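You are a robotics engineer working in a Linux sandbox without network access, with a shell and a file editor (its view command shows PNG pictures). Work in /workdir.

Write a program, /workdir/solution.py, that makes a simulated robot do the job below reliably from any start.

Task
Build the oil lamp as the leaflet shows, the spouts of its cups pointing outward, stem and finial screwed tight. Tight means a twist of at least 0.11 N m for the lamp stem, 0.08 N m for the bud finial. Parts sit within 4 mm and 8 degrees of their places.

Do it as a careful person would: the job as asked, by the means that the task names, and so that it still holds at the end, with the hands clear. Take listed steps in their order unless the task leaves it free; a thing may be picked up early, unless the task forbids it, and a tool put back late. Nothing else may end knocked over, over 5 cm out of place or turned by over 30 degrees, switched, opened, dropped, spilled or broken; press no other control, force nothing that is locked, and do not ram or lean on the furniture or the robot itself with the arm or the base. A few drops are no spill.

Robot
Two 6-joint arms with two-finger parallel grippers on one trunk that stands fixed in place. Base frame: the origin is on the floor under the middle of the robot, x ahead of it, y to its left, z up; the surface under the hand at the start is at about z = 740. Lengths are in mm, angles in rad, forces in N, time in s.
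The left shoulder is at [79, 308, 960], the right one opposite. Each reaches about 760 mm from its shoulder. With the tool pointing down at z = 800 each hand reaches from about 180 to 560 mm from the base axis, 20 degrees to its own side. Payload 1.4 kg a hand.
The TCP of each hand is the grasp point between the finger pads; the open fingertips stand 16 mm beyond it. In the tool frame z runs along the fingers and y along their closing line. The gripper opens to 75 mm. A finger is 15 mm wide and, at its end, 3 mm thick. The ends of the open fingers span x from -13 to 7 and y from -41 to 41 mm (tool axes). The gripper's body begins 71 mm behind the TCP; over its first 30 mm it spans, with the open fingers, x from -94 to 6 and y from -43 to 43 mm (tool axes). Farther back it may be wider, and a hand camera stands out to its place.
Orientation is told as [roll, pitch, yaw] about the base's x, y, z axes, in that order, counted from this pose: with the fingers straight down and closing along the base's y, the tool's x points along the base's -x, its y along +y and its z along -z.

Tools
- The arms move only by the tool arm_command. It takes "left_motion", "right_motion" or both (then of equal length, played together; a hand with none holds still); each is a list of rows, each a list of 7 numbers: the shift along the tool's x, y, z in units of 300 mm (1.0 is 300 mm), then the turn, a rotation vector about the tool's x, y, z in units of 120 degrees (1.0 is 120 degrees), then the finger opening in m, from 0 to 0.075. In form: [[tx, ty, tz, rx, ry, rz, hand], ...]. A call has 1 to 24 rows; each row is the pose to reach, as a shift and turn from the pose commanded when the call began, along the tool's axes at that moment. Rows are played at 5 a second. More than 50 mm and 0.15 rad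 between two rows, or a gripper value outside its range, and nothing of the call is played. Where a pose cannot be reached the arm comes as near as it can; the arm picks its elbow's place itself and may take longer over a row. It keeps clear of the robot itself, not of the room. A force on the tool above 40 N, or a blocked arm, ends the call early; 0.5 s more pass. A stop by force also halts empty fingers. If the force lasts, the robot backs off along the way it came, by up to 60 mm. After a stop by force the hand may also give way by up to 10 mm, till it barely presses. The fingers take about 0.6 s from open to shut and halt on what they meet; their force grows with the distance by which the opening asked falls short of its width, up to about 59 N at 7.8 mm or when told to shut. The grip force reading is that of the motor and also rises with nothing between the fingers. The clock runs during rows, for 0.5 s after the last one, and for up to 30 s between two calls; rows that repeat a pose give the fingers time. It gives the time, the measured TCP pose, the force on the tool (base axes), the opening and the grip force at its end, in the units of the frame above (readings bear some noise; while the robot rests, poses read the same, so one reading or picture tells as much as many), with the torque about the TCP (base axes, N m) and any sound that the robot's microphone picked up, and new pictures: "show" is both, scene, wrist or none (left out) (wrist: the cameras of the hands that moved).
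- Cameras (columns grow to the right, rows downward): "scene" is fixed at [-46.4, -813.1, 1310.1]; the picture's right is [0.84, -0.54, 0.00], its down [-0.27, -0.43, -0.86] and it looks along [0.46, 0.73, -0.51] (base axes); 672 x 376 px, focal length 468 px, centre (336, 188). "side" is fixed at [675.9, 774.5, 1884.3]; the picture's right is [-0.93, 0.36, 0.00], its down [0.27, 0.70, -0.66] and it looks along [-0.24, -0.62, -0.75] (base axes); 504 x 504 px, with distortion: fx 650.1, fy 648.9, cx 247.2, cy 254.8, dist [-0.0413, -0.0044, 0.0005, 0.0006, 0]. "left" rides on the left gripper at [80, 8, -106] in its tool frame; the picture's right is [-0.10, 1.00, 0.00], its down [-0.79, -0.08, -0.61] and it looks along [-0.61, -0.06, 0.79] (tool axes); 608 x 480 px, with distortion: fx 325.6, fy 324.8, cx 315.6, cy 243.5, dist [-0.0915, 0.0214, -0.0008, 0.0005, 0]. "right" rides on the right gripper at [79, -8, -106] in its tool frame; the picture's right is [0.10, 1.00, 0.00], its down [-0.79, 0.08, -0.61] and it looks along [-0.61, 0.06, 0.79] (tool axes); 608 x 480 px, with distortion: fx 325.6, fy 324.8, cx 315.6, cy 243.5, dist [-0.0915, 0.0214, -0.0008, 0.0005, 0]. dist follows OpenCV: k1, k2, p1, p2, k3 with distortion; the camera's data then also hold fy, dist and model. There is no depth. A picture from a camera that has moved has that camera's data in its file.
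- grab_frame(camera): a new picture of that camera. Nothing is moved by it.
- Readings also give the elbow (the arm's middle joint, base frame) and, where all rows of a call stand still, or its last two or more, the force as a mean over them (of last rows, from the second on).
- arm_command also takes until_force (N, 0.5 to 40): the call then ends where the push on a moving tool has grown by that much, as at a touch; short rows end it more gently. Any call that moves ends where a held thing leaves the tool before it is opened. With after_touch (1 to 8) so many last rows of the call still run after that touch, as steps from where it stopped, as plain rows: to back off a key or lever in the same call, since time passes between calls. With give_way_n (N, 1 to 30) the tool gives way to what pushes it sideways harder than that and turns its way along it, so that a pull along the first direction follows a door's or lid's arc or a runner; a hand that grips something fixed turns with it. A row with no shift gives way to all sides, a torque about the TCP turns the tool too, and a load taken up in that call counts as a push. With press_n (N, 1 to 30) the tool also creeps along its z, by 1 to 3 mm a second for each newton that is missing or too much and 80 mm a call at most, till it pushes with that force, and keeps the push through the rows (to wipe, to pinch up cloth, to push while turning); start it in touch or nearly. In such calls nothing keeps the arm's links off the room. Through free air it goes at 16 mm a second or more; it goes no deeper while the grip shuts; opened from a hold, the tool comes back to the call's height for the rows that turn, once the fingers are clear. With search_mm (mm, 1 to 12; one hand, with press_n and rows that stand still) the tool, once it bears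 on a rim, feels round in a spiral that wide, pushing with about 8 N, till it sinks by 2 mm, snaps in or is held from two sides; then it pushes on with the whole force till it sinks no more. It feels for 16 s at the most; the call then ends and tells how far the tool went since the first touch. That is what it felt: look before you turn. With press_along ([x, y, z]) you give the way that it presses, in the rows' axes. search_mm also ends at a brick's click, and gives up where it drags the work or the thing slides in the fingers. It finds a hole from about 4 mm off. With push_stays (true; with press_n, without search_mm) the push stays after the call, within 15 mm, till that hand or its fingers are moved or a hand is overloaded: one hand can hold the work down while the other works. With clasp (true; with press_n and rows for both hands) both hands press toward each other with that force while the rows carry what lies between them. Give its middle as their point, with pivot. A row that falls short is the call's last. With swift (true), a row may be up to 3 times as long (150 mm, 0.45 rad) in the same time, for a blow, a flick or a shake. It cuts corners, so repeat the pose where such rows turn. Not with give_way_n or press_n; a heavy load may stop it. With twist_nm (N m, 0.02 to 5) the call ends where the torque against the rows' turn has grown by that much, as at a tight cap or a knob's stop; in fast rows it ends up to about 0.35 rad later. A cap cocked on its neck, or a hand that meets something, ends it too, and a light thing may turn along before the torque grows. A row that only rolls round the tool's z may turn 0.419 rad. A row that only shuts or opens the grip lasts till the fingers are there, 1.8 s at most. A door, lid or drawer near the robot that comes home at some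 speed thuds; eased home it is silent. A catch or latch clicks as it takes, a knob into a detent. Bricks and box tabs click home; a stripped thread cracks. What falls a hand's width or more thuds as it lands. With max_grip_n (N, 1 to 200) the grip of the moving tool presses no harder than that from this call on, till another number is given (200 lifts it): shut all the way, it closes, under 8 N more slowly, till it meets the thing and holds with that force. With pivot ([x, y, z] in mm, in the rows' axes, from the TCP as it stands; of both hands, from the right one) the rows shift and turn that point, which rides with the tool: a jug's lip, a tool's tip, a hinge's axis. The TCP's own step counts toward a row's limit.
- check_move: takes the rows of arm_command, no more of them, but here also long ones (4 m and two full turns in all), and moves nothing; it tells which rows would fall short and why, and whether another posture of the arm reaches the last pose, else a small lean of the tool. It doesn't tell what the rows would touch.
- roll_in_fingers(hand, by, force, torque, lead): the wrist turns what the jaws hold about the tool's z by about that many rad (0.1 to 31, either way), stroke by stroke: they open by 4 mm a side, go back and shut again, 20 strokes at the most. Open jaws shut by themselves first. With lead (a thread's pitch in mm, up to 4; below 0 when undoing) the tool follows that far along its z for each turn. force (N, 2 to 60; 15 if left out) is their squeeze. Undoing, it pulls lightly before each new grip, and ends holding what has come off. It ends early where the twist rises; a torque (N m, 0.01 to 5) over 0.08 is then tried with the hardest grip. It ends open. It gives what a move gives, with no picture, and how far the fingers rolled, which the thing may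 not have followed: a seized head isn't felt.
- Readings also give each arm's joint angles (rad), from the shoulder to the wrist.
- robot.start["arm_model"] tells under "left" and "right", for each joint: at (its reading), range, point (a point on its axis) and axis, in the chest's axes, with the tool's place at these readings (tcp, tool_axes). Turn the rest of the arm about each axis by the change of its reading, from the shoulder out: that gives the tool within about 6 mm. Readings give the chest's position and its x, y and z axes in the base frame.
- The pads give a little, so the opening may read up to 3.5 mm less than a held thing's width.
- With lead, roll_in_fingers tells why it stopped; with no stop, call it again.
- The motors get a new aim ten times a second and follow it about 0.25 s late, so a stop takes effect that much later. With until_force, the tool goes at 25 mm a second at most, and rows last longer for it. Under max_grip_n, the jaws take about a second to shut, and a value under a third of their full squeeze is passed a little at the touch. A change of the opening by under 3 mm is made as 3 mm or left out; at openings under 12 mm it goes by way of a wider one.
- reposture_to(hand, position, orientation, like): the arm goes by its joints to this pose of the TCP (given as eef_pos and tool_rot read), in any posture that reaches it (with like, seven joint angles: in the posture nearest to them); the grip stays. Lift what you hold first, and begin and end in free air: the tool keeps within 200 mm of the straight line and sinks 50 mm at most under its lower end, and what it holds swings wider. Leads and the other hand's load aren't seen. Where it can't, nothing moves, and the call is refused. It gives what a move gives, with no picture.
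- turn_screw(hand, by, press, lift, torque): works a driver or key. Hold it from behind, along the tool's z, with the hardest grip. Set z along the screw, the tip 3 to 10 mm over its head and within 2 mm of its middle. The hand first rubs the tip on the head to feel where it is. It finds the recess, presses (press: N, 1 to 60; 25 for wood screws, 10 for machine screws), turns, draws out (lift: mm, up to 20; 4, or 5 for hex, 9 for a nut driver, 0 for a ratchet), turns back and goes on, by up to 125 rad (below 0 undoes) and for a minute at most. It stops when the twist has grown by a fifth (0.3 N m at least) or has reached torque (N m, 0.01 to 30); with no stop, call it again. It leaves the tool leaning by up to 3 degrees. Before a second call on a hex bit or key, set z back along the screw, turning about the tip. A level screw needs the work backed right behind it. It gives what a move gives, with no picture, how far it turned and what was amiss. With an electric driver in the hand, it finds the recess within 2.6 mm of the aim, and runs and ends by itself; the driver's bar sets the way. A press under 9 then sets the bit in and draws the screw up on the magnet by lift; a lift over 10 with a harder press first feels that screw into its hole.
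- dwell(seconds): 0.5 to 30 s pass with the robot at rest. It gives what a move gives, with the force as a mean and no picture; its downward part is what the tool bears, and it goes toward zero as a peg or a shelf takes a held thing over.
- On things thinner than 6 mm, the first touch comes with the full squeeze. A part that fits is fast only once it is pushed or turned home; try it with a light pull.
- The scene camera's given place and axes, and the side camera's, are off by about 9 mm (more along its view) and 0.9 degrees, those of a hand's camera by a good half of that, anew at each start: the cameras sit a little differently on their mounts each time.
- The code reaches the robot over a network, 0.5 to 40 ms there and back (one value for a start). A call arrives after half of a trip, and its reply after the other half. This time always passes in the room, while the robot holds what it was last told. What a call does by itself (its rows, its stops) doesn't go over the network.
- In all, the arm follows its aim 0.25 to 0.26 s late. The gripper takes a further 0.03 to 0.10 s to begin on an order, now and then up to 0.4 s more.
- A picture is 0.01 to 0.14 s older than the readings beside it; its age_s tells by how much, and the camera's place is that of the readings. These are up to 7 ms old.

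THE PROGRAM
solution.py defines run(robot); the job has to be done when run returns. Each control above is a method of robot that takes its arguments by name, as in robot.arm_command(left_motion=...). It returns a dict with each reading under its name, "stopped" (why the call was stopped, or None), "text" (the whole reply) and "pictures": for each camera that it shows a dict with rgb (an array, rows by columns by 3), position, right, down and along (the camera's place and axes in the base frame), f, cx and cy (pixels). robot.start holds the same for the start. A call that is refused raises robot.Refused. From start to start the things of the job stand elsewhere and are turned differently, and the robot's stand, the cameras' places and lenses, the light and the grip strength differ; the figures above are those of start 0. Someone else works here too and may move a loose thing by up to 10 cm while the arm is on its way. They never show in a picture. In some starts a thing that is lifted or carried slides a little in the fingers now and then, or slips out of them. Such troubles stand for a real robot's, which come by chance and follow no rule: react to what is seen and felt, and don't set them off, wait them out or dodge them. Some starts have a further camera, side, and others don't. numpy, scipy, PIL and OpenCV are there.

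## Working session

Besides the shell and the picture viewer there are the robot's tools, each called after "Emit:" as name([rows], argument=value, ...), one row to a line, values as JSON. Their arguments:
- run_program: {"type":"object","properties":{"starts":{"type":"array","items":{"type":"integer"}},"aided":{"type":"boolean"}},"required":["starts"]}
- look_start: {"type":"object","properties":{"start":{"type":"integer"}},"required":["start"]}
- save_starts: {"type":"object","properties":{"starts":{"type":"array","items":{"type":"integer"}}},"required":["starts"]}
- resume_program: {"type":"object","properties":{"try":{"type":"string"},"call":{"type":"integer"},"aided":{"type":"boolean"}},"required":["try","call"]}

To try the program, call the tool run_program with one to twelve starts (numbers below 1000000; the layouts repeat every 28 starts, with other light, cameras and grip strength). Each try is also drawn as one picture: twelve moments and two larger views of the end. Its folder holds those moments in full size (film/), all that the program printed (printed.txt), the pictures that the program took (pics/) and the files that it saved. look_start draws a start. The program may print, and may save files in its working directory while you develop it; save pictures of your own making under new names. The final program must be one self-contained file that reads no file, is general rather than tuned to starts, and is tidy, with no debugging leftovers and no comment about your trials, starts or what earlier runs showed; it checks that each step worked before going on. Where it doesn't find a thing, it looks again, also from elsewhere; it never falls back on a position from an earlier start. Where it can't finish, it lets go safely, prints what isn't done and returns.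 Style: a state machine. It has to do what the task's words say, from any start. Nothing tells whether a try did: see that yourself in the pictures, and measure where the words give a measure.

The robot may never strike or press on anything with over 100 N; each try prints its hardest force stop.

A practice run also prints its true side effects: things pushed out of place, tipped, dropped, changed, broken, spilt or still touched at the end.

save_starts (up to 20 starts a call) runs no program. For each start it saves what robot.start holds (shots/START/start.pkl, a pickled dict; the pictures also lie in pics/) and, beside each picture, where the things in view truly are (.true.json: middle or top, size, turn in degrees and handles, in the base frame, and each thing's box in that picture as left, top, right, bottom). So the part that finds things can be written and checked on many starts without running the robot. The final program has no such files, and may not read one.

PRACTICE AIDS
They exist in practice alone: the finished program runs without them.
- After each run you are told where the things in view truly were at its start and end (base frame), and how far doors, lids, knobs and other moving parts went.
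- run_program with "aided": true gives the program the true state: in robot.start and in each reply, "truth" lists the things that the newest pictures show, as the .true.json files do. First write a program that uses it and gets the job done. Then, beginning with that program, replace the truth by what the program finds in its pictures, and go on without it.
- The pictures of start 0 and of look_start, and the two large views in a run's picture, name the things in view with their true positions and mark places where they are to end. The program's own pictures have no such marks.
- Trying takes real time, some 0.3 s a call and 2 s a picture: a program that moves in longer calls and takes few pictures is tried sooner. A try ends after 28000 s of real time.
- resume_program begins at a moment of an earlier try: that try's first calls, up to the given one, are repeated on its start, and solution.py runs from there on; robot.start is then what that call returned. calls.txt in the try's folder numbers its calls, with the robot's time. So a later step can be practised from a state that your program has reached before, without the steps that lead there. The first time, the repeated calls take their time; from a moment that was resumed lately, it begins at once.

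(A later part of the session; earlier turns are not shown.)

```bash
cd /workdir && cat src/80_states.py
```

```text
# ---------------------------------------------------------------------------------------------
# The job
# ---------------------------------------------------------------------------------------------

HARD = 3.0
PATIENCE = 24


class Builder(Fitting):
    """The state machine. Each state is a method that does its step, checks it, and gives the next state."""

    def __init__(self, robot):
        super().__init__(robot)
        self.troubles = (Interrupted, robot.Refused, ValueError, IndexError, cv2.error)
        self.grasp = self.fitting = self.angle = self.lost_at = None
        self.direct = self.cleared = False
        self.best_progress = self.attempts = self.refits = self.turns = 0

    def run(self):
        state = self.survey
        while state:
            note("STATE", None, [], state.__name__)  #DEV
            try:
                state = state()
            except self.troubles as trouble:
                print(f"{state.__name__}: {trouble}")
                if not isinstance(trouble, Interrupted): print(__import__("traceback").format_exc())  #DEV
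                self.attempts += 2
                state = self.recover
            if state and self.attempts > PATIENCE:
                state = self.give_up

    @property
    def holder(self):
        return next((hand for hand in self.hands if hand.part), None)

    def slack_screw(self):
        return next((part for part in self.bench.fitted if part.kind.thread and not part.tight), None)

    def next_kind(self):
        return next((kind for kind in LEAFLET_ORDER if self.bench.free_seats(kind)), None)

    def all_picks(self, parts, bench):
        return np.array([self.pick_efforts(part, bench.obstacles(part)) for part in parts])

    def lamp_turns(self):
        """The angles by which the lamp may be turned, the least first, each with its cost."""
        steps = range(-18, 0) if self.bench.fitted_of(STEMS) else [*range(-10, 0), *range(1, 11)]
        return [(step * 18 * DEG, 0.8 + 0.1 * abs(step) + 0.4 * self.turns) for step in sorted(steps, key=abs)]

    def way_to_uncover(self, parts, cost):
        """Whether turning the lamp, or drawing it away, would free one of these parts; sets the angle and the site."""
        bench = self.bench
        away = min(((bench.lamp.middle - part.middle) * [1, 1, 0] for part in parts), key=norm)
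        if norm(away) > 170 or self.attempts < 2:
            return False
        then, self.angle = min((self.all_picks(parts, bench.turned(angle)).min() + bother, angle)
                               for angle, bother in self.lamp_turns()[:8])
        note("uncover", None, [], cost, then, self.angle / DEG, away)  #DEV
        if then > 2 * HARD:
            sites = bench.lamp.pose[:3, 3] + 25 * toward(heading(away) + np.array([0, 45, -45, 80, -80]) * DEG)
            bench.site = sites[bench.on_board(sites, 55).argmax()]
        return then < cost or not np.isfinite(cost)

    def choose_site(self):
        """Chooses where to build: where the lamp stands, unless a place nearby is much easier to reach."""
        bench = self.bench
        here = standing(place_of(bench.lamp.pose))[:3, 3]
        spots = apply(bench.board, np.mgrid[-90:91:10, -300:61:10, :1].reshape(3, -1).T)
        spots = np.r_[[here], spots[norm(spots - (bench.board @ RACK_SEATS[0])[:3, 3]) > 150]]
        near, far = np.sort([norm((spots - hand.shoulder)[:, :2]) for hand in self.hands], 0)
        racker = min(self.hands, key=lambda hand: norm((bench.board @ RACK[1])[:3, 3] - hand.shoulder))
        costs = (np.maximum(norm((spots - racker.shoulder)[:, :2]) - 390, 0) / 100) ** 2 + (np.maximum(near - 400, 0) / 100) ** 2
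        costs += (np.clip(far - 430, 0, 150) / 150) ** 2 + (np.maximum(330 - spots[:, 0], 0) / 30) ** 2
        costs += norm(spots - here) / 350 + 1.0 * (norm(spots - here) > 0)
        costs += sum(0.4 * (norm((spots - part.middle)[:, :2]) < 135) for part in bench.loose if part.kind is not ARMS)
        bench.site = spots[costs.argmin() if not bench.fitted else 0]
        note("site", None, [], here, bench.site, costs[0], costs.min())  #DEV

    # States

    def survey(self):
        """Finds the base, calibrates both arms on it, and maps the bench."""
        first = self.find_lamp()
        self.places = self.places or [place_of(self.bench.lamp.pose)]
        for hand in sorted(self.hands, key=lambda hand: hand is not first):
            self.calibrate_hand(hand, 7)
        if not any(hand.calibrated for hand in self.hands):
            raise Interrupted("the base shows too badly to calibrate an arm on it")
        self.map_furniture()
        self.explore()
        self.map_furniture()
        self.choose_site()
        return self.choose

    def search(self):
        """Looks for the parts whose places are not known."""
        self.explore(self.lost_at)
        self.lost_at = None
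        lacking = [kind.name for kind in LEAFLET_ORDER if self.missing(kind) > 0]
        if lacking:
            print("not found:", ", ".join(lacking))
            self.attempts += 6
        return self.choose

    def choose(self):
        """Decides what the leaflet asks for next, and how to go about it."""
        progress = len(self.bench.fitted) + sum(part.tight for part in self.bench.fitted)
        self.attempts += 1
        if progress > self.best_progress:
            self.best_progress, self.attempts, self.turns = progress, 0, 0
            self.vain_looks, self.rest_spots = [], []
        kind = self.next_kind()
        if self.slack_screw():
            return self.tighten
        if not kind:
            return self.inspect
        if not self.loose_of(kind) or self.lost_at is not None:
            return self.search
        return self.plan if self.cleared else self.clear

    def clear(self):
        """Picks out a part that might roll off the board, or could hardly be taken from under the lamp's arms later."""
        bench = self.bench
        for part in sorted(bench.loose, key=lambda part: (not bench.may_roll_off(part), norm(part.middle - bench.site))):
            if bench.may_roll_off(part) or part.kind is not ARMS and norm(part.middle - bench.site) < 240:
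                now, later = (self.pick_efforts(part, bench.obstacles(part, later=later)) for later in (False, True))
                if bench.may_roll_off(part) and self.attempts < 6 or later.min() > now.min() + 1:
                    self.fitting = self.fitting_efforts(part.kind, bench).min(-1).clip(max=20)
                    onward = self.roadmap(part, self.fitting)[2].clip(max=40)
                    grasps = [self.best_grasp([part], (now + onward[..., None])[None]), *self.skew_grasps(part, self.fitting)]
                    self.grasp, self.direct = min(grasps, key=lambda grasp: grasp.cost), False
                    note("clear", None, [], part.kind.name, part.middle, now.min(), later.min(), self.grasp.cost)  #DEV
                    if np.isfinite(self.grasp.cost):
                        self.attempts -= 1
                        return self.pick
        self.cleared, self.angle = True, 0
        return self.turn if norm(bench.site - bench.lamp.pose[:3, 3]) > 30 else self.choose

    def plan(self):
        """Picks a part and a grasp, and weighs turning the lamp or laying the part elsewhere first."""
        kind, bench = self.next_kind(), self.bench
        parts = self.loose_of(kind)
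        picks, fitting = self.all_picks(parts, bench), self.fitting_efforts(kind, bench)
        if picks.min() > HARD and self.way_to_uncover(parts, picks.min()):
            return self.turn
        self.grasp, self.direct, self.angle = self.best_grasp(parts, picks + fitting), True, 0
        cost, best_fitting = self.grasp.cost, fitting
        for angle, bother in self.lamp_turns() if kind.count > 1 and np.isfinite(picks.min()) else []:
            if cost > bother + kind.hold_costs.min() + 0.3:
                fitted = self.fitting_efforts(kind, bench.turned(angle)) + bother
                best_fitting = np.minimum(best_fitting, fitted)
                if (picks + fitted).min() < cost:
                    cost, self.angle = (picks + fitted).min(), angle
        self.fitting = best_fitting.min(-1)
        if cost > DETOUR + self.fitting.min() + 0.5:
            onward = self.roadmap(parts[picks.min((1, 2, 3)).argmin()], self.fitting)[2]
            detour = self.best_grasp(parts, picks + onward[..., None])
            if detour.cost < cost:
                cost, self.grasp, self.direct, self.angle = detour.cost, detour, False, 0
        for part in parts if cost > HARD else []:
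            for skew in self.skew_grasps(part, self.fitting):
                if skew.cost < cost:
                    cost, self.grasp, self.direct, self.angle = skew.cost, skew, False, 0
        note("plan", None, [], kind.name, self.grasp.part.middle, self.grasp.hand.name, self.direct, self.angle / DEG, cost, picks.min(), fitting.min(), self.grasp.skew)  #DEV
        if not np.isfinite(cost):
            self.lost_at = parts[0].middle
            bench.loose.remove(parts[0])
            raise Interrupted(f"no hand can take the {kind.name} as it lies")
        return self.turn if self.angle else self.pick

    def turn(self):
        self.turns += bool(self.angle)
        self.move_lamp(self.angle)
        return self.choose

    def pick(self):
        """Looks at the part from close by, and takes it if it lies as planned."""
        grasp = self.grasp
        self.lost_at, planned = grasp.part.middle, self.tool_for(grasp)
        self.vain_looks.append((self.tool_for(grasp, 30) @ grasp.hand.mount())[:3, 3])
        part = self.examine(self.approach(grasp), grasp.part)
        if part.kind.round or part.kind is CUPS and not self.direct and self.attempts > 4:
            grasp = grasp._replace(pose=spin(heading((inv(part.pose) @ grasp.part.pose)[:3, 0])) @ grasp.pose)
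        tools = np.array([planned, part.pose @ grasp.pose])
        self.lost_at, change = None, step_of(inv(tools[0]) @ tools[1])
        grounded = np.array([self.bench.grounding(grasp.part), self.bench.grounding(part)]) @ tools
        before, now = effort(grasp.hand, grounded, grasp.opening, self.bench.obstacles(part))
        moved = norm(change[:3]) > 16 or norm(change[3:]) > 12 * DEG
        if part.kind is not grasp.part.kind or moved or now > before + 2.5 and self.attempts < 6:
            note("replan", None, [], change, before, now)  #DEV
            self.vain_looks.pop()
            self.attempts += 0.5
            return self.choose
        grasp = grasp._replace(part=part)
        self.close_on(grasp)
        self.lift(grasp)
        self.vain_looks.pop()
        self.refits = 0
        return self.mount if self.direct else self.lay_down

    def lay_down(self):
        self.direct = False
        self.set_down(self.holder, self.fitting)
        return self.choose

    def mount(self):
        """Puts the held part in its seat."""
        hand = self.holder
        part = hand.part
        cost, seat, roll = self.best_seat(hand)
        note("seat", None, [], part.kind.name, hand.name, seat, cost, roll / DEG, lean_of(self.over(hand, seat, 0, roll) @ DOWN) / DEG)  #DEV
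        self.refits += 1
        if not np.isfinite(cost) or self.refits > 2:
            return self.lay_down
        self.insert(hand, seat, roll)
        self.seated(part, seat)
        self.leave(hand, part)
        return self.choose

    def tighten(self):
        self.screw(self.slack_screw())
        return self.choose

    def inspect(self):
        """Looks the finished lamp over, and takes the hands away."""
        self.check_lamp(min(self.hands, key=lambda hand: hand in self.away))
        for hand in self.hands:
            self.park(hand)
        print("The lamp is built.")

    def recover(self):
        """Gets the working hand clear, and looks again at the lamp."""
        hand = self.holder or min(self.hands, key=lambda hand: hand in self.away)
        self.withdraw(hand)
        if self.bench.site is None:
            return self.survey
        self.check_lamp(hand)
        if hand.part:
            return self.mount if self.direct else self.lay_down
        return self.choose

    def give_up(self):
        """Puts down what is held, takes the hands away and tells what is not done."""
        for hand in sorted(self.hands, key=lambda hand: not hand.part):
            with contextlib.suppress(*self.troubles):
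                self.withdraw(hand)
                if hand.part:
                    self.set_down(hand, self.fitting)
            with contextlib.suppress(*self.troubles):
                self.park(hand)
        undone = [f"{len(self.bench.free_seats(kind))} x {kind.name} not fitted"
                  for kind in LEAFLET_ORDER if self.bench.free_seats(kind)]
        undone += [f"{part.kind.name} not tight" for part in [self.slack_screw()] if part]
        print("Not done:", "; ".join(undone) or "the last look at the lamp")
        self.attempts = 0

    # Recovery

    def withdraw(self, hand):
        """Backs a hand off from whatever it was doing, and notices if it has lost its part."""
        if hand.part and hand.grip(0) < 0.5 * hand.width:
            print(f"the {hand.part.kind.name} has fallen")
            self.lost_at, hand.part = hand.tool[:3, 3], None
        with contextlib.suppress(Interrupted):
            if hand.part:
                hand.sync()
                hand.line(shift(0, 0, hand.part.kind.depth + 10) @ hand.tool, 6, touching=True)
            elif self.bench.obstacles().clearance(hand.tool, hand_balls(hand)) < 15:
                self.let_go(hand)

    def check_lamp(self, hand):
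        """Finds the lamp anew, and makes sure from two sides that the parts on it are in their seats."""
        bench, views = self.bench, []
        for yaws in ((-45, -25, 0), (45, 25)):
            tools = self.outlooks(hand, apply(bench.lamp.pose, 90 * Z), (220, 260, 300, 350), yaws, (0, 12, 24, 36), 930)
            if len(tools):
                distance = norm((tools @ hand.mount())[:, :3, 3] - bench.lamp.middle)
                views.append(self.look_from(hand, tools[np.argmin(hand.strain(tools) + distance / 200)]))
                try:
                    self.see_lamp(views[-1], 6, (0, -12, 12, -72, 72, -144, 144))
                except Interrupted:
                    self.find_lamp(hand)
                    self.choose_site()
                    self.cleared, views = False, []
        kind = self.next_kind()
        if views and kind and (kind.count > 1 or self.missing(kind) > 0):
            self.find_seated(kind, views)
        last = bench.fitted[-1].kind if bench.fitted else None
        for part in [part for part in bench.fitted if part.kind in (last, CUPS) and not part.tight]:
            if views and not self.sits(part, views):
                self.lost_at = bench.pose_of(part)[:3, 3]
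                self.unseat(views[-1], part)


def run(robot):
    Builder(robot).run()
```

```bash
cd /workdir && cat tools/brief.py; for s in 278 271 253 255 260 264 268 275; do echo "== $s"; python tools/brief.py 055_start$s '^(?!\d+s )' | cut -c1-200; done
```

```text
"brief.py run [regex to drop] : condensed log"
import sys,glob,re
f=(glob.glob(f'/workdir/runs/{sys.argv[1]}*')+glob.glob(f'/workdir/mock/{sys.argv[1]}'))[0]+'/out.txt'
keep=sys.argv[2] if len(sys.argv)>2 else r'^(?!\d+s )|s plan|s clear |seat |set down|stroke|unseat|anew|turned|STATE (recover|search|give)'
for l in open(f):
    if re.search(keep,l): print(re.sub(r'\s+',' ',l.strip()).replace('[ ','[')[:170])
== 278
pick: stopped in row 7 (right hand): the arm was blocked; the commanded pose is now the measured one
mount: stopped in row 5 (right hand): the held thing left the tool; the commanded pose is now the measured one
the dish has fallen
The lamp is built.
REAL 1325.0898616313934 RSS 270
== 271
The lamp is built.
REAL 1173.7749061584473 RSS 281
== 253
The lamp is built.
REAL 936.6393866539001 RSS 286
== 255
pick: the collar is not where it was
The lamp is built.
REAL 1079.266541004181 RSS 286
== 260
The lamp is built.
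REAL 1167.1856760978699 RSS 297
== 264
The lamp is built.
REAL 1172.4587924480438 RSS 302
== 268
plan: no hand can take the dish as it lies
The lamp is built.
REAL 1011.9611554145813 RSS 278
== 275
pick: the finial is not where it was
mount: stopped in row 7 (left hand): the held thing left the tool; the commanded pose is now the measured one
the arm has fallen
pick: the arm is not where it was
pick: stopped in row 6 (right hand): the held thing left the tool; the commanded pose is now the measured one
the cup has fallen
The lamp is built.
REAL 1207.2092669010162 RSS 282
```

```bash
cd /workdir && cat src/70_fitting.py
```

```text
# ---------------------------------------------------------------------------------------------
# Fitting a held part to the lamp
# ---------------------------------------------------------------------------------------------

AIMS = np.r_[np.zeros((3, 3)), 1.3 * toward(np.array([0, 180, 90, 270]) * DEG)]
FAINT = 0.27
STROKE = 170 * DEG
FIRM, TIGHT = 0.26, 0.35


def in_place(kind, local):
    """Whether a pose in a seat's frame is that of a seated part, but for its thread."""
    return norm(local[:3, 3]) < 4 + kind.thread and lean_of(local) < 7 * DEG


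class Fitting(Handling):
    """Lines a held part up with its seat by sight and lowers it; turns the lamp and its screws."""

    def see_fitted(self, views, part, others=(), doubts=(1,)):
        """Measures a part on the lamp; gives the best fit, and its pose in the frame of its seat."""
        kind, bench = part.kind, self.bench
        seat, others = bench.seat_pose(kind, part.seat), [*bench.lamp_shapes(part), *others]
        guess = seat @ shift(0, 0, np.clip((inv(seat) @ bench.pose_of(part))[2, 3], 0, kind.thread))
        modes = freedom([0.6, 0.6, 1.2 if kind.round else 0.7], [0.015, 0.025, 0.03])
        found = max((fit(view, kind.shape, guess, modes * doubt, others, 2) for view in views for doubt in doubts),
                    key=lambda each: each.score * min(each.count, 80))
        note("fitted", views[0], [(kind.shape, found.pose)], kind.name, part.seat, found.score, found.count, step_of(inv(seat) @ found.pose))  #DEV
        if found.score > FAINT:
            part.pose = inv(bench.lamp.pose) @ found.pose
        return found, inv(seat) @ found.pose

    def see_seat(self, view, seat, doubt=2.0):
        hand = view.hand
        self.see_lamp(view, doubt)
        arm = self.bench.bearer(hand.part.kind, seat)
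        if arm:
            self.see_fitted([view], arm, [(CUP, view.tool @ hand.held)])

    def sight(self, hand, seat):
        """Looks at lamp and held part, and gives the part's pose in the seat's frame."""
        view, kind = hand.look(), hand.part.kind
        self.see_seat(view, seat)
        modes = freedom([0.6, 0.3, 0.6], [0.01, 0.02, 0.015], inv(hand.held) @ shift(0, 0, 8))
        found = fit(view, kind.shape, view.tool @ hand.held, modes, self.bench.lamp_shapes())
        pose = found.pose
        if found.score < 0.75 * hand.match:
            self.see_held(view)
            pose = view.tool @ hand.held
        local = inv(self.bench.seat_pose(kind, seat)) @ pose
        note("sight", view, [(kind.shape, pose)] + self.bench.lamp_shapes(), self.lamp_score, found.score, step_of(local), hand.reading("contact_force"))  #DEV
        return local

    def over(self, hand, seat, height, roll=0.0):
        """Tool pose that has the held part so high over its seat."""
        return self.bench.seat_pose(hand.part.kind, seat) @ shift(0, 0, height) @ spin(roll) @ inv(hand.held)

    def best_seat(self, hand):
        """The free seat to which the held part is brought most easily: (cost, seat, roll)."""
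        kind, obstacles = hand.part.kind, self.bench.obstacles()
        rolls, choices = ROLLS if kind.round else np.zeros(1), []
        for seat in self.bench.free_seats(kind):
            tools = self.over(hand, seat, 0, rolls)
            costs = effort(hand, tools, hand.width + PLAY, obstacles, HEADROOM - 8)
            costs += 0.2 * hand.joints_for(tools)[0][:, 5] ** 2
            choices.append((costs.min(), seat, rolls[costs.argmin()]))
        return min(choices)

    def line_up(self, hand, seat, aim):
        """Turns the wrist joints till a turn of the shoulder alone would lead the tip to a point of the seat's mouth.

        Gives the shoulder's turn that takes the tip 3 mm into the mouth, or None if it is beside the mouth and too low.
        """
        kind = hand.part.kind
        hand.relax()
        for _ in range(5):
            local = self.sight(hand, seat)
            tool, joints, place = hand.tool, hand.joints, self.bench.seat_pose(kind, seat)
            tip, mouth = apply(place @ local, kind.tip), apply(place, kind.tip + aim + kind.depth * Z)
            slides, turns = np.split(hand.kinematics.jacobian(joints + hand.deviation(joints)), 2)
            turns = tool[:3, :3] @ turns
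            slides = tool[:3, :3] @ slides + np.cross(turns.T, tip - tool[:3, 3]).T
            twist = 0 if kind.round else -heading(local[:3, 0])
            wrist = np.linalg.solve(np.r_[slides, turns[2:]][:, [1, 3, 4, 5]], np.r_[mouth - tip, twist])[1:]
            miss, low = norm(slides[:2, 3:5] @ wrist[:2]), tip[2] < mouth[2] + 1
            note("  miss", None, [], (slides[:, 3:5] @ wrist[:2])[:2], twist / DEG, tip[2] - mouth[2])  #DEV
            if low and miss > 3.5:
                return None
            if low or miss < 0.5 and abs(twist) < 1 * DEG:
                break
            hand.creep(np.r_[0, 0, 0, wrist])
        return -max(tip[2] - mouth[2] + 3, 1) / slides[2, 1]

    def lower(self, hand, drop):
        """Brings the hovering part down by a turn of the shoulder alone."""
        aims, start = np.tile(hand.aim, (4, 1)), hand.bearing(hand.joints)[1] + hand.lags[int(drop > 0), 1]
        aims[:, 1] = start + np.linspace(0, drop + 0.003 * np.sign(drop), 4)
        hand.play(aims)

    def push(self, hand, seat, roll):
        """Pushes the held part toward its seat as long as it sinks, and gives its pose in the seat's frame."""
        kind = hand.part.kind
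        for beyond in (4, 10, 18):
            hand.line(self.over(hand, seat, kind.thread - beyond, roll), 3, touching=True)
            self.check_grip(hand)
            local = self.sight(hand, seat)
            short = kind.tip_offset(local)[2]
            regripped = 1.5 < short < kind.depth - 6 and self.grip_higher(hand, seat)
            if not regripped and not kind.home < short < kind.depth - 3.5 or norm(kind.tip_offset(local)[:2]) > 6:
                break
        return local

    def grip_higher(self, hand, seat):
        """Shifts the grip on an arm that is in its slot, if the fingertips would meet the hub before it is home."""
        tips = apply(inv(self.bench.lamp.pose) @ self.over(hand, seat, 0), finger_shape(hand.width).points)
        dip = (HUB_TOP - tips[norm(tips[:, :2]) < 31, 2]).max(initial=0)
        if dip > 0.5:
            pose = hand.tool @ hand.held
            hand.relax()
            hand.grip(hand.width + 8)
            hand.line(shift(0, 0, dip + 2.5) @ hand.tool, 3, touching=True)
            hand.grip(0)
            hand.held = inv(hand.tool) @ pose
        return dip > 0.5

    def insert(self, hand, seat, roll):
        """Slides the held part home. Where it lands on the rim, that tells how far from the camera it truly is."""
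        kind, drift, hover = hand.part.kind, np.zeros(3), 9
        self.travel(hand, self.over(hand, seat, kind.depth + 24, roll), hold=2)
        view = hand.look()
        self.see_held(view)
        self.see_seat(view, seat, 5)
        for aim in AIMS:
            hand.line(self.over(hand, seat, kind.depth + hover, roll), 5)
            drop = self.line_up(hand, seat, aim - drift)
            if drop is None:
                hand.line(shift(0, 0, 18) @ hand.tool, 4, touching=True)
                hover += 4
                continue
            self.lower(hand, drop)
            local = self.push(hand, seat, roll)
            landing = kind.tip_offset(local)
            if landing[2] < kind.home and norm(landing[:2]) < 5:
                return hand.line(self.over(hand, seat, min(landing[2], kind.thread), roll), 3, touching=True)
            pose = self.bench.seat_pose(kind, seat) @ local
            if abs(landing[2] - kind.depth) < 4.5:
                ray = unit(apply(pose, kind.tip) - (hand.tool @ hand.mount())[:3, 3])
                pose = shift(ray * np.clip(0.8 * (kind.depth - landing[2]) / min(ray[2], -0.3), -3, 3)) @ pose
                drift = np.clip(drift + 0.5 * (landing - aim), -2, 2) * [1, 1, 0]
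            hand.held = inv(hand.tool) @ pose
            hand.line(shift(0, 0, kind.depth + 14 - landing[2]) @ hand.tool, 4, touching=True)
            if landing[2] < kind.depth - 4.5:
                self.see_held(hand.look())
        raise Interrupted(f"the {kind.name} does not go into its seat")

    def sits(self, part, views):
        """Whether the views, as far as they show a fitted part, have it in its seat, and a cup's spout pointing outward."""
        found, local = self.see_fitted(views, part)
        if found.score < SEEN:
            found, local = self.see_fitted(views, part, doubts=(1, 3))
        if found.count < 40:
            return True
        if part.kind is CUPS:
            turns, others = found.pose @ spin(np.arange(4) * np.pi / 2), self.bench.lamp_shapes(part)
            merits = sum(turn_merits(view, CUP, turns, others) for view in views)
            note("spout", None, [], merits - merits[0])  #DEV
            if merits.max() > merits[0] + 10:
                return False
        return found.score > FAINT and in_place(part.kind, local)

    def seated(self, part, seat):
        """Enters a part as fitted to a seat."""
        bench = self.bench
        part.seat, part.pose = seat, inv(bench.lamp.pose) @ bench.seat_pose(part.kind, seat) @ shift(0, 0, part.kind.thread)
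        bench.fitted.append(part)

    def find_seated(self, kind, views):
        """Looks whether a free seat is taken after all, as by a part that has left the fingers on its way in."""
        for seat in self.bench.free_seats(kind):
            part = Part(kind, None)
            self.seated(part, seat)
            found, local = self.see_fitted(views, part)
            possible = self.missing(kind) + len(self.loose_of(kind)) >= 0
            if possible and found.score > SEEN and found.count > 50 and in_place(kind, local):
                self.lost_at = None
                self.forget_extra(kind)
            else:
                self.bench.fitted.remove(part)

    def leave(self, hand, part):
        """Lets go of a seated part and looks that it has stayed."""
        self.let_go(hand)
        view = hand.look()
        self.see_lamp(view, 4)
        if not self.sits(part, [view]):
            raise Interrupted(f"the {part.kind.name} may not sit in its place")

    def unseat(self, view, part):
        """Takes a part that is off its seat for a loose one again."""
        pose = self.bench.pose_of(part)
        self.bench.fitted.remove(part)
        found = self.judge(view, part.kind, pose @ shift(0, 0, 4), self.bench.lamp_shapes(), 4, 0.15)
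        note("unseated", view, [(part.kind.shape, found.pose)], found.merit, step_of(inv(pose) @ found.pose))  #DEV
        if found.merit > SEEN:
            self.enlist(found)
        raise Interrupted(f"the {part.kind.name} does not sit in its place")

    # Moving the lamp, and screwing

    def lamp_moves(self, angle, offset=np.zeros(3)):
        """Small displacements that add up to a turn about the lamp's axis and a shift."""
        parts = np.linspace(0, 1, int(max(abs(angle) / 0.1, norm(offset) / 12)) + 2)[:, None]
        return shift(parts * offset) @ turn(parts * angle * Z, self.bench.lamp.pose[:3, 3])

    def best_stroke(self, handles, moves):
        """The grasp on one of these parts that follows the moves best, and which part of them it can follow."""
        bench, choices = self.bench, []
        for part in handles:
            tools = moves[:, None, None] @ bench.pose_of(part) @ part.kind.grasps
            obstacles, openings = bench.obstacles(part), part.kind.widths[:, None] + PLAY
            for hand in self.hands:
                reach = np.cumprod(hand.strain(tools) < 0.4, 0)[1:].mean(0)
                costs = effort(hand, tools[0], openings, obstacles) + (lean_of(tools[0] @ DOWN) / (25 * DEG)) ** 2
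                costs += np.where(reach > 0, 3 / np.maximum(reach, 0.01), np.inf) + 0.3 * (hand in self.away)
                best = np.unravel_index(costs.argmin(), costs.shape)
                choices.append((Grasp(costs[best], hand, part, part.kind.grasps[best], part.kind.widths[best[0]]), reach[best]))
        grasp, reach = min(choices, key=lambda choice: choice[0].cost)
        note("stroke", None, [], grasp.part.kind.name, grasp.hand.name, grasp.cost, lean_of(self.tool_for(grasp) @ DOWN) / DEG, reach)  #DEV
        if not np.isfinite(grasp.cost):
            raise Interrupted(f"no hand can turn the {grasp.part.kind.name}")
        self.see_lamp(self.approach(grasp), 5)
        self.close_on(grasp)
        return grasp, reach

    def sweep(self, hand, tools, **options):
        """Leads a hand through tool poses, of which it stands at the first."""
        joints, room = hand.joints_for(tools[1:])
        if room[:len(room) // 2 + 1].min() < -0.005:
            raise OutOfReach("out of reach")
        hand.follow(joints[np.minimum.accumulate(room) > -0.005], **options)

    def move_lamp(self, angle):
        """Turns the lamp on its foot and draws it toward its site.

        By the stem it turns clockwise only, and the hand bears some of its weight, as the stem may slip in the fingers.
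        """
        bench = self.bench
        handles = (bench.fitted_of(STEMS) or bench.fitted_of(ARMS)).values()
        offset = (bench.site - bench.lamp.pose[:3, 3]) * [1, 1, 0]
        offset = unit(offset) * (min(norm(offset), 15) if handles else norm(offset) + 20)
        angle += np.sign(angle) * 6 * DEG
        grasp, reach = self.best_stroke(handles or [bench.lamp], self.lamp_moves(angle, offset))
        hand, before, tool = grasp.hand, bench.lamp.pose, grasp.hand.tool
        by_stem = grasp.part.kind is STEMS
        try:
            self.sweep(hand, shift(0, 0, 12 * by_stem) @ self.lamp_moves(reach * angle, reach * offset) @ self.tool_for(grasp))
            note("swept", None, [], hand.reading("moment"), hand.reading("contact_force"))  #DEV
            hand.relax()
        finally:
            bench.lamp.pose = standing(place_of(hand.tool @ inv(tool) @ before))
        self.let_go(hand)
        self.see_lamp(hand.look(), 5, np.arange(-12, 24 - by_stem * reach * angle / DEG, 12))
        note("turned", None, [], reach * angle / DEG, reach * offset, heading((inv(before) @ bench.lamp.pose)[:3, 0]) / DEG, bench.lamp.pose[:3, 3] - before[:3, 3])  #DEV

    def twist(self, hand, tools):
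        """One stroke of screwing; gives the twist at its end."""
        try:
            self.sweep(hand, tools, twist_nm=TIGHT - 0.1)
        except Resisted as stop:
            note("resisted", None, [], str(stop), hand.reading("moment"))  #DEV
            self.sweep(hand, self.lamp_moves(-0.16) @ hand.tool, hold=2)
        return hand.reading("moment")[2]

    def screw(self, part):
        """Turns a seated part clockwise, stroke by stroke, till it resists hard, or firmly again and again, or the lamp turns."""
        grasp, reach = self.best_stroke([part], self.lamp_moves(-STROKE))
        hand, bench = grasp.hand, self.bench
        start, twists = shift(-bench.pose_of(part)[:3, 3]) @ self.tool_for(grasp), []

        def stroke(height):
            return self.lamp_moves(-reach * STROKE) @ shift(bench.pose_of(part)[:3, 3] + height * Z) @ start

        for _ in range(int((part.kind.thread + 4) * 2 * np.pi / (reach * STROKE))):
            twists.append(self.twist(hand, stroke(-2)))
            before, resists = bench.lamp.pose, twists[-1] > TIGHT or sum(twist > FIRM for twist in twists) > 2
            moment, force = hand.reading("moment"), hand.reading("contact_force")  #DEV
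            hand.relax()
            hand.grip(grasp.width + 2 * PLAY)
            view = hand.look()
            self.see_lamp(view, 5, range(-36, 36, 12) if resists else (0, -12))
            height = self.see_fitted([view], part)[1][2, 3]
            turned = abs(wrap(heading((inv(before) @ bench.lamp.pose)[:3, 0]), SLOTS[1])) > 8 * DEG
            note("screwed", None, [], height, step_of(inv(before) @ bench.lamp.pose), moment, force)  #DEV
            part.tight = (resists or turned) and height < 2
            if part.tight:
                return self.let_go(hand)
            hand.sync()
            self.sweep(hand, stroke(1)[::-1])
            self.shut(grasp)
        raise Interrupted(f"the {part.kind.name} does not get tight")
```

```bash
cd /workdir && grep -n -B12 -A25 "no hand can take" runs/055_start268/out.txt | cut -c1-190; echo; grep -n -B10 -A14 "arm was blocked" runs/055_start278/out.txt | cut -c1-190; echo; grep -n -i "force\|stopped" runs/055_start271/calls.txt | head -5 | cut -c1-250
```

```text
588-95s     tap [-4.97  0.    0.  ] [-5.77  1.83 -0.78] [16.5 19.  19. ]
589-95s fitted#258 arm 1 0.59 246 [ 0.23 -0.58 -0. ][-0.02 1.32 0.01]
590-95s sight#259 0.56 0.48 [ 2.87 -2.13 23.59][-0.91 -0.76 0.28] [0.3, -1.4, -0.7]
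591-95s   miss [-0.26 -0.06] -0.28 14.94
592-95s fitted#260 arm 1 0.60 210 [ 0.28 -0.72 -0.08][0.01 1.64 0.14]
593-95s sight#261 0.53 0.44 [-0.61 0.12 0.76][-0.26 0.07 0.13] [4.0, 3.9, 1.6]
594-95s lamp#262 0.55 992 [-1.21 1.06 0.8 ][-0.1 0.1 0.4]
595-95s fitted#263 cup 1 0.52 208 [-0.34 -0.01 0.56][ 0.05 0.57 -0.29]
596-95s spout [  0.   -38.36 -28.74 -21.64]
597-95s STATE choose
598-95s STATE plan
599-96s plan dish [ 631.77 -245.88  758.19] left True 0.00 inf inf 0.18 0
600:plan: no hand can take the dish as it lies
601-96s STATE recover
602-98s lamp#264 0.55 1611 [ 1.62 -2.86 -1.08][0.09 0.46 0. ]
603-98s     moving [ 0.36 -0.26 -0.12][-0.03 -0.04 -0.29]
604-101s lamp#265 0.56 1647 [-0.45 0.4 -0.71][-0.08 -0.04 0.34]
605-101s fitted#266 dish 0 0.12 189 [-0.29 -0.74 -2.53][ 0.38 -1.36 -0.12]
606-101s fitted#267 cup 4 0.72 155 [0.02 0.04 0.21][ 0.2  1.2 -0.58]
607-101s spout [  0.   -51.2  -55.69 -50.55]
608-101s fitted#268 cup 2 0.63 176 [-0.59 -0.55 0.7 ][ 0.23 0.65 -0.47]
609-101s spout [  0.   -34.36 -42.92 -32.9 ]
610-101s fitted#269 cup 0 0.57 84 [ 0.57 -0.73 0.44][0.01 0.99 0.16]
611-101s spout [  0.    -9.82 -11.3  -21.78]
612-101s fitted#270 cup 3 0.75 87 [-0.22 0.16 0.57][-0.12 -0.54 -0.11]
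613-101s spout [  0.   -25.66 -32.75 -35.47]
614-102s fitted#271 cup 1 0.58 87 [-0.11 -0.07 -0.22][0.21 0.86 0.04]
615-102s spout [  0.   -13.78 -26.96  -9.98]
616-102s STATE choose
617-102s STATE search
618-103s retilt#272 dish 0.16 0.48 [ 637.19 -244.55  753.77] 22.79 -1.79
619-103s part#273 dish 0.48 [ 637.19 -244.55  753.77] 22.79 0.11 2035.85
620-103s explored#274 right 1001.62 413.97 0 [0, 0, 0, 0, 0, 0]
621-103s STATE choose
622-103s STATE plan
623-103s plan dish [ 637.19 -244.55  753.77] right False 0.00 2.96 0.78 0.18 0
624-103s STATE pick
625-103s examine#275 dish 0.50 [-7.06 -2.07 3.33][-0.81 1.17 1.18]

134-59s clear collar [467.94 182.1  754.79] 0.00 1.08 3.00
135-59s STATE pick
136-59s     moving [0.94 0.08 0.2 ][0.12 0.09 0. ]
137-60s examine#68 collar 0.53 [-4.77 -1.58 3.92][-0.39 0.21 0.5 ]
138-60s retilt#69 collar 0.53 0.53 [472.88 183.74 758.6 ] 0.52 -129.04
139-62s retilt#70 collar 0.51 0.53 [473.26 184.03 758.41] 0.69 -124.67
140-62s anew#71 collar 0.51 [473.87 184.56 758.11] 0.93
141-62s refind#72 collar 0.52 190 [ 0.67 -0.44 -0. ][-0.12 -0.06 0.04]
142-62s at grasp [-6.12 0.18 -0.79][-0.03 -0.99 0.02] [-5.8, -6.5, 1.3]
143-62s grip 23.10
144:pick: stopped in row 7 (right hand): the arm was blocked; the commanded pose is now the measured one
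145-62s STATE recover
146-62s lamp#73 0.61 308 [ 1.16 -1.98 0.72][-0.03 -0.15 -0.49]
147-62s     moving [0.88 0.35 0.03][ 0.  0.14 -0.22]
148-62s lamp#74 0.64 327 [-1.59 1.49 -0.82][-0.07 0.  0.31]
149-62s fitted#75 arm 0 0.11 100 [-0.02 -0.18 -0.21][ 0.11 -0.95 -0.25]
150-62s fitted#76 arm 1 0.16 44 [-0.09 0.14 -0.27][-0.08 -0.16 0.06]
151-62s fitted#77 arm 2 0.07 200 [ 0.01 -0.18 0.41][ 0.07 -0.4 -0.37]
152-63s fitted#78 arm 3 0.10 173 [-0.16 0.51 0.28][-0.08 -1.33 2.97]
153-63s fitted#79 arm 4 0.07 207 [-0.06 -0.35 -0.47][ 0.24 -0.59 0.21]
154-63s STATE lay_down
155-63s set down collar right [ 609.78 -216.82  749.  ] 0.00 1.14 42
156-63s     moving [ 0.88 -0.09 -0.16][0.1 0.05 0.19]
157-63s held#80 0.50 0.51 196 [-0.83 -0.14 -0.28][-0.08 -0.08 0.03]
158-63s down [ 3.39 -2.65 1.35][-0.51 -0.85 0.14] [-1.1, 0.0, 0.8]
```

```bash
cd /workdir && cat src/60_handling.py
```

```text
# ---------------------------------------------------------------------------------------------
# Picking up and setting down
# ---------------------------------------------------------------------------------------------

PLAY = 14.0
DETOUR = 2.0
HEADROOM = 65.0


class Grasp(namedtuple("Grasp", "cost hand part pose width skew", defaults=[0])):
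    """A hand's way to take a part: the tool's pose in the part's frame, the part's width there, and how askew it is."""

    @property
    def opening(self):
        return self.width + PLAY + 30 * self.skew


class Handling(Looking):
    """Takes parts up, and lays them elsewhere till a hand can hold them as their fitting needs."""

    def __init__(self, robot):
        super().__init__(robot)
        self.vain_looks, self.rest_spots = [], []

    def neighbours(self, part):
        """Shapes that may hide some of a loose or held part."""
        return self.bench.shapes(part, *(other for other in self.bench.loose if norm(other.middle - part.middle) > 110))

    def examine(self, view, part):
        """Looks closely at a loose part, which may have been mistaken or moved; gives what lies there."""
        others = self.bench.shapes(part)
        found = self.judge(view, part.kind, part.pose, others, 6)
        note("examine", view, [(part.kind.shape, found.pose)], part.kind.name, found.merit, step_of(inv(part.pose) @ found.pose))  #DEV
        self.bench.loose.remove(part)
        found = self.retilt(view, found, others)
        if found.merit < (SEEN if part.kind is ARMS else PLAIN):
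            unknown = view.materials.hidden | grown(view.silhouette(others), 3)
            expected = view.silhouette([(part.kind.shape, part.pose)])
            metal = grown(grown(view.materials.metal & ~unknown, -1), 1) & grown(expected, 50)
            pieces = [blob for blob in blobs(metal, 60) if (blob & expected).any()]
            other = pieces and self.recognise(view, np.any(pieces, 0), unknown, others, True)
            if other: note("anew", view, [(other.kind.shape, other.pose)], other.kind.name, other.merit, other.middle, lean_of(other.pose) / DEG)  #DEV
            if other and other.merit > found.merit + 0.04:
                found = other
        change = inv(part.pose) @ found.pose
        agrees = found.kind is part.kind and norm(found.middle - part.middle) < 9 and lean_of(change) < 9 * DEG
        if found.merit < SEEN - 0.1 * agrees:
            raise Interrupted(f"the {part.kind.name} is not where it was")
        self.enlist(found)
        return found

    def refind(self, view, part):
        """Corrects the pose of a part that is about to be gripped."""
        if part not in self.bench.loose:
            return self.see_lamp(view, 3)
        modes = upright_freedom(part.pose, part.kind.shape.centre, 1.5, [0.015, 0.015, 0.03])
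        found = fit(view, part.kind.shape, part.pose, modes, self.neighbours(part), 2)
        note("refind", view, [(part.kind.shape, found.pose)], part.kind.name, found.score, found.count, step_of(inv(part.pose) @ found.pose))  #DEV
        if found.score < min(SEEN - 0.05, 0.7 * part.merit) - 0.03 * min(len(self.vain_looks) - 1, 4):
            raise Interrupted(f"the {part.kind.name} is not where it was")
        part.pose = found.pose

    def tool_for(self, grasp, back=0):
        return self.bench.pose_of(grasp.part) @ grasp.pose @ shift(0, 0, -back)

    def approach(self, grasp):
        """Brings the open fingers to just before a part, and gives the view from there."""
        grasp.hand.asked = min(grasp.opening + 12, OPEN)
        self.travel(grasp.hand, self.tool_for(grasp, 42), hold=2)
        return grasp.hand.look()

    def close_on(self, grasp):
        hand = grasp.hand
        hand.asked = min(grasp.opening, OPEN)
        hand.line(self.tool_for(grasp, 18), 12, hold=2)
        self.refind(hand.look(), grasp.part)
        hand.line(self.tool_for(grasp, 8), 5)
        loose_arm = grasp.part.kind is ARMS and grasp.part in self.bench.loose
        sunk = np.clip(self.bench.grounding(grasp.part)[2, 3], 0, 3.5) if loose_arm else 0
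        hand.line(self.tool_for(grasp, sunk - 1.2), 4, touching=True)
        note("at grasp", None, [], step_of(inv(self.tool_for(grasp)) @ hand.tool), hand.reading("contact_force"))  #DEV
        if norm((hand.tool - self.tool_for(grasp))[:3, 3]) > (14 if grasp.part in self.bench.loose else 7):
            hand.synced = False
            raise Interrupted(f"something keeps the fingers from the {grasp.part.kind.name}")
        self.shut(grasp)

    def shut(self, grasp):
        opening = grasp.hand.grip(0)
        note("grip", None, [], opening)  #DEV
        if not grasp.width - 5 - 15 * grasp.skew < opening < grasp.opening - 5:
            raise Interrupted(f"the fingers missed the {grasp.part.kind.name}")

    def lift(self, grasp):
        """Takes up what the fingers have closed on, and looks how it sits in them."""
        hand, part = grasp.hand, grasp.part
        held = inv(hand.tool) @ part.pose
        hand.part, hand.width, hand.held = part, grasp.width, shift(0, -apply(held, grasp.pose[:3, 3])[1], 0) @ held
        self.bench.loose.remove(part)
        hand.line(shift(0, 0, max(32, part.kind.depth + 8)) @ hand.tool, 8, hold=2)
        self.check_grip(hand)
        self.see_held(hand.look())

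    def see_held(self, view):
        """Finds how the part sits in the fingers, even if it has slid or pivoted, or they have squared it to themselves."""
        hand = view.hand
        part, shape = hand.part, hand.part.kind.shape
        part.pose, pad = view.tool @ hand.held, inv(hand.held) @ shift(0, 0, 8)
        others, axis = self.neighbours(part), hand.held[:3, 2]
        found = fit(view, shape, part.pose, freedom([1.5, 0.7, 1.5], [0.02, 0.04, 0.03], pad), others, 2)
        squarings = np.outer([0.5, 1] * bool(abs(axis[1]) > 0.15), np.arcsin(axis[1]) * unit(np.cross(Y, axis)))
        fits = [fit(view, shape, view.tool @ held, freedom([4, 1, 4], [0.04, 0.2, 0.06], inv(held) @ shift(0, 0, 8)), others, 3)
                for held in turn(np.r_[np.outer([0, -0.25, 0.25], Y), squarings], 9 * Z) @ hand.held]
        merits = [each.score * min(each.count / max(found.count, 1), 1) ** 0.3 for each in fits]
        wide = fits[np.argmax(merits)]  #DEV
        found = fits[np.argmax(merits)] if max(merits) > found.score + 0.04 else found
        note("held", view, [(shape, found.pose)], found.score, wide.score, found.count, step_of(inv(part.pose @ pad) @ found.pose @ pad))  #DEV
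        hand.held, hand.match = inv(view.tool) @ found.pose, found.score

    def let_go(self, hand):
        """Opens the fingers and draws them back, as far as the arm can."""
        hand.part = None
        hand.grip(max(hand.asked, hand.reading("opening") + PLAY + 2))
        hand.sync()
        way = hand.tool @ shift(np.outer(np.arange(0, 43, 6), -Z))
        hand.line(way[np.cumprod(hand.joints_for(way[1:])[1] > 0).sum()], 10, hold=2)

    def taking(self, hand, part, tools, openings, obstacles):
        """Cost of taking up a part at these tool poses; those that have failed before cost more."""
        eyes = (tools @ shift(0, 0, -30) @ hand.mount())[..., :3, 3]
        return (effort(hand, self.bench.grounding(part) @ tools, openings, obstacles) + blindness(eyes, part.middle, obstacles)
                + sum(norm(eyes - eye) < 50 for eye in self.vain_looks))

    def pick_efforts(self, part, obstacles):
        """Cost of each hand, hold and roll for taking up a part."""
        kind = part.kind
        tools, openings = part.pose @ kind.grasps, kind.widths[:, None] + PLAY
        return np.array([self.taking(hand, part, tools, openings, obstacles) for hand in self.hands]) + kind.roll_costs

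    def skew_grasps(self, part, fitting):
        """Each hand's best makeshift grasp for laying a part elsewhere: askew across it, or by its ends if it is short."""
        kind, obstacles = part.kind, self.bench.obstacles(part)
        for hand in self.hands if kind.waist else []:
            poses = (inv(part.pose) @ shift(apply(part.pose, kind.waist * Z)) @ SLANTS).reshape(-1, 4, 4)
            endwise = (abs(poses[:, 2, 1]) > 0.97) & (kind is FINIALS)
            skews = np.where(endwise, norm(poses[:, :2, 1]), abs(poses[:, 2, 1]))
            widths = np.where(endwise, np.ptp(kind.shape.points[:, 2]), kind.widths[0])
            costs = self.taking(hand, part, part.pose @ poses, widths + PLAY + 5 * np.round(6 * skews), obstacles)
            costs += np.where(skews < 0.75, 8 * skews ** 2 + endwise * (3 + 20 * skews ** 2), np.inf)
            best = costs.argmin()
            yield Grasp(costs[best] + 1 + DETOUR + fitting.min(), hand, part, poses[best], widths[best], skews[best])

    def fitting_efforts(self, kind, bench):
        """Cost of each hand, hold and roll for bringing a part to the best of the free seats."""
        seats = np.array([bench.seat_pose(kind, seat) for seat in bench.free_seats(kind)])
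        tools, obstacles = seats[:, None, None] @ kind.grasps, bench.obstacles()
        costs = np.array([effort(hand, tools, kind.widths[:, None] + PLAY, obstacles, HEADROOM).min(0)
                          for hand in self.hands])
        return (costs.min(-1, keepdims=True) if kind.round else costs) + kind.hold_costs[:, None]

    def best_grasp(self, parts, costs):
        """The cheapest of the grasps whose costs are given for each part, hand, hold and roll."""
        which, side, hold, roll = np.unravel_index(costs.argmin(), costs.shape)
        kind = parts[which].kind
        return Grasp(costs.min(), self.hands[side], parts[which], kind.grasps[hold, roll], kind.widths[hold])

    def free_spots(self, kind, obstacles):
        """Places on the board with room for a part."""
        size = norm(kind.shape.points[:, :2] - kind.shape.centre[:2]).max()
        spots = apply(self.bench.board, np.mgrid[-150:151:10, -360:361:10, :1].reshape(3, -1).T)
        spots = spots[self.bench.on_board(spots, max(size + 8, 30)) & (norm(spots - self.bench.site) > 125 + size)]
        room = obstacles.tree.query(spots + 12 * Z)[0] - size
        return thinned(spots[np.argsort(-room)[:(room > 16).sum()]], 50)

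    def crowding(self, kind, poses, obstacles):
        """Cost of resting poses that leave little room round the part."""
        points = apply(poses, kind.balls[::2, :3])
        room = obstacles.tree.query(points, distance_upper_bound=40)[0].min(-1)
        fits = (room > 14) & self.bench.on_board(points, 6).all(-1)
        return np.where(fits, 0.3 * (1 - np.minimum(room, 40) / 40), np.inf)

    def roadmap(self, part, fitting):
        """Values of resting poses and of holds, given what each hand and hold costs in fitting the part.

        Gives the poses (spot, rest, direction), the cost that is left from each, and the cost that is
        left for each hand and hold where the part is set down at least once more.
        """
        kind, obstacles = part.kind, self.bench.obstacles(part, later=True)
        rests = kind.rests[:1] if kind is CUPS else kind.rests
        poses = kind.resting(DIRECTIONS[None] @ rests[:, None], self.free_spots(kind, obstacles)[:, None, None])
        costs = np.stack([effort(hand, poses[..., None, :, :] @ kind.holds, kind.widths + PLAY, obstacles)
                          for hand in self.hands], -2)
        if kind is not ARMS:
            costs[:, 0] = costs[:, 0].min(1, keepdims=True)
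        crowding = self.crowding(kind, poses, obstacles)
        onward = np.full(fitting.shape, np.inf)
        for _ in range(4):
            left = crowding + (costs + np.minimum(fitting, onward)).min((-1, -2))
            onward = DETOUR + (costs + left[..., None, None]).min((0, 1, 2), initial=np.inf)
        return poses, left, onward

    def best_rest(self, hand, fitting):
        """The resting pose for the held part that serves best for what is still to be done with it."""
        part, kind, obstacles = hand.part, hand.part.kind, self.bench.obstacles(later=True)

        def bother(poses):
            tools = poses @ inv(hand.held)
            return (effort(hand, tools, hand.width + PLAY, obstacles) + self.crowding(kind, poses, obstacles)
                    + norm(tools[..., :3, 3] - hand.tool[:3, 3]) / 2000
                    + sum(0.7 * (norm(poses[..., :3, 3] - spot) < 70) for spot in self.rest_spots))

        poses, left, onward = self.roadmap(part, fitting)
        spots = apply(poses, kind.shape.centre)[..., None, :] * [1, 1, 0] + BOARD * Z
        rolls = np.zeros(1) if kind is ARMS else np.array([0.5, -0.5]) * np.pi - heading(inv(hand.held)[:3, 1])
        poses = kind.resting(frame(poses[..., None, :3, :3]) @ spin(rolls), spots)
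        costs = bother(poses) + np.minimum(left, 20)[..., None]
        choices = list(zip(costs.ravel(), poses.reshape(-1, 4, 4)))
        if costs.min(initial=np.inf) > 6:
            as_held = kind.resting(DIRECTIONS[:, None] @ frame((hand.tool @ hand.held)[:3, :3]), spots[:, 0, 0, 0])
            for poses, costs in zip(as_held, bother(as_held)):
                for k in np.argsort(costs)[:min(4, np.isfinite(costs).sum())]:
                    left = self.pick_efforts(Part(kind, poses[k]), obstacles) + np.minimum(fitting, onward)[..., None]
                    choices.append((costs[k] + min(left.min(), 20) + 2, poses[k]))
        cost, pose = min(choices, key=lambda choice: choice[0], default=(np.inf, None))
        if not np.isfinite(cost):
            raise Interrupted(f"no room to set the {kind.name} down")
        note("set down", None, [], kind.name, hand.name, pose[:3, 3], lean_of(pose) / DEG, cost, len(spots))  #DEV
        return pose

    def set_down(self, hand, fitting):
        part, pose = hand.part, self.best_rest(hand, fitting)
        self.rest_spots.append(pose[:3, 3])
        self.travel(hand, shift(0, 0, 28) @ pose @ inv(hand.held))
        self.see_held(hand.look())
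        hand.line(shift(0, 0, -5) @ pose @ inv(hand.held), 5, hold=2, touching=True)
        self.check_grip(hand)
        part.pose = hand.tool @ hand.held
        note("down", None, [], step_of(inv(pose) @ part.pose), hand.reading("contact_force"))  #DEV
        self.bench.loose.append(part)
        self.let_go(hand)
        self.examine(hand.look(), part)
```

```bash
cd /workdir && grep -n "blocked" runs/05[05]_start*/calls.txt | cut -c1-300; head -3 runs/055_start278/calls.txt | cut -c1-300; ls runs/055_start278 runs/055_start278/film | head -40; grep -n -B8 -A3 "arm was blocked" runs/050_start234/out.txt | cut -c1-190
```

```text
1 0.8 s reposture_to
2 2.7 s arm_command
3 3.4 s reposture_to
runs/055_start278:
calls.txt
film
film.png
moves.pkl
notes.pkl
out.txt
pics
printed.txt
solution.py

runs/055_start278/film:
00_0s.png
01_61s.png
02_102s.png
03_189s.png
04_273s.png
05_416s.png
06_574s.png
07_840s.png
08_984s.png
09_1212s.png
10_1417s.png
11_1694s.png
509-76s STATE pick
510-77s examine#175 stem 0.27 [-2.99 1.78 4.65][ 1.94 1.57 -0.06]
511-77s retilt#176 stem 0.27 0.25 [360.31 227.39 761.96] 95.70 -121.75
512-78s retilt#177 stem 0.52 0.53 [367.15 236.29 769.37] 93.55 -120.47
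513-78s anew#178 stem 0.52 [367.76 237.33 768.94] 93.68
514-79s refind#179 stem 0.50 166 [-0.06 2.05 1.76][ 0.07 -0.19 0. ]
515-79s at grasp [-0.42 -0.28 1.33][ 0.06 -0.29 0.1 ] [-4.2, -5.9, 1.4]
516-79s grip 22.00
517:pick: stopped in row 7 (right hand): the arm was blocked; the commanded pose is now the measured one
518-79s STATE recover
519-80s lamp#180 0.52 995 [ 1.87 -0.78 -0.58][ -0.  -0.31 -72.57]
520-80s     moving [ 0.53 -0.25 -0.04][ 0.01 -0.01 -0.23]
```

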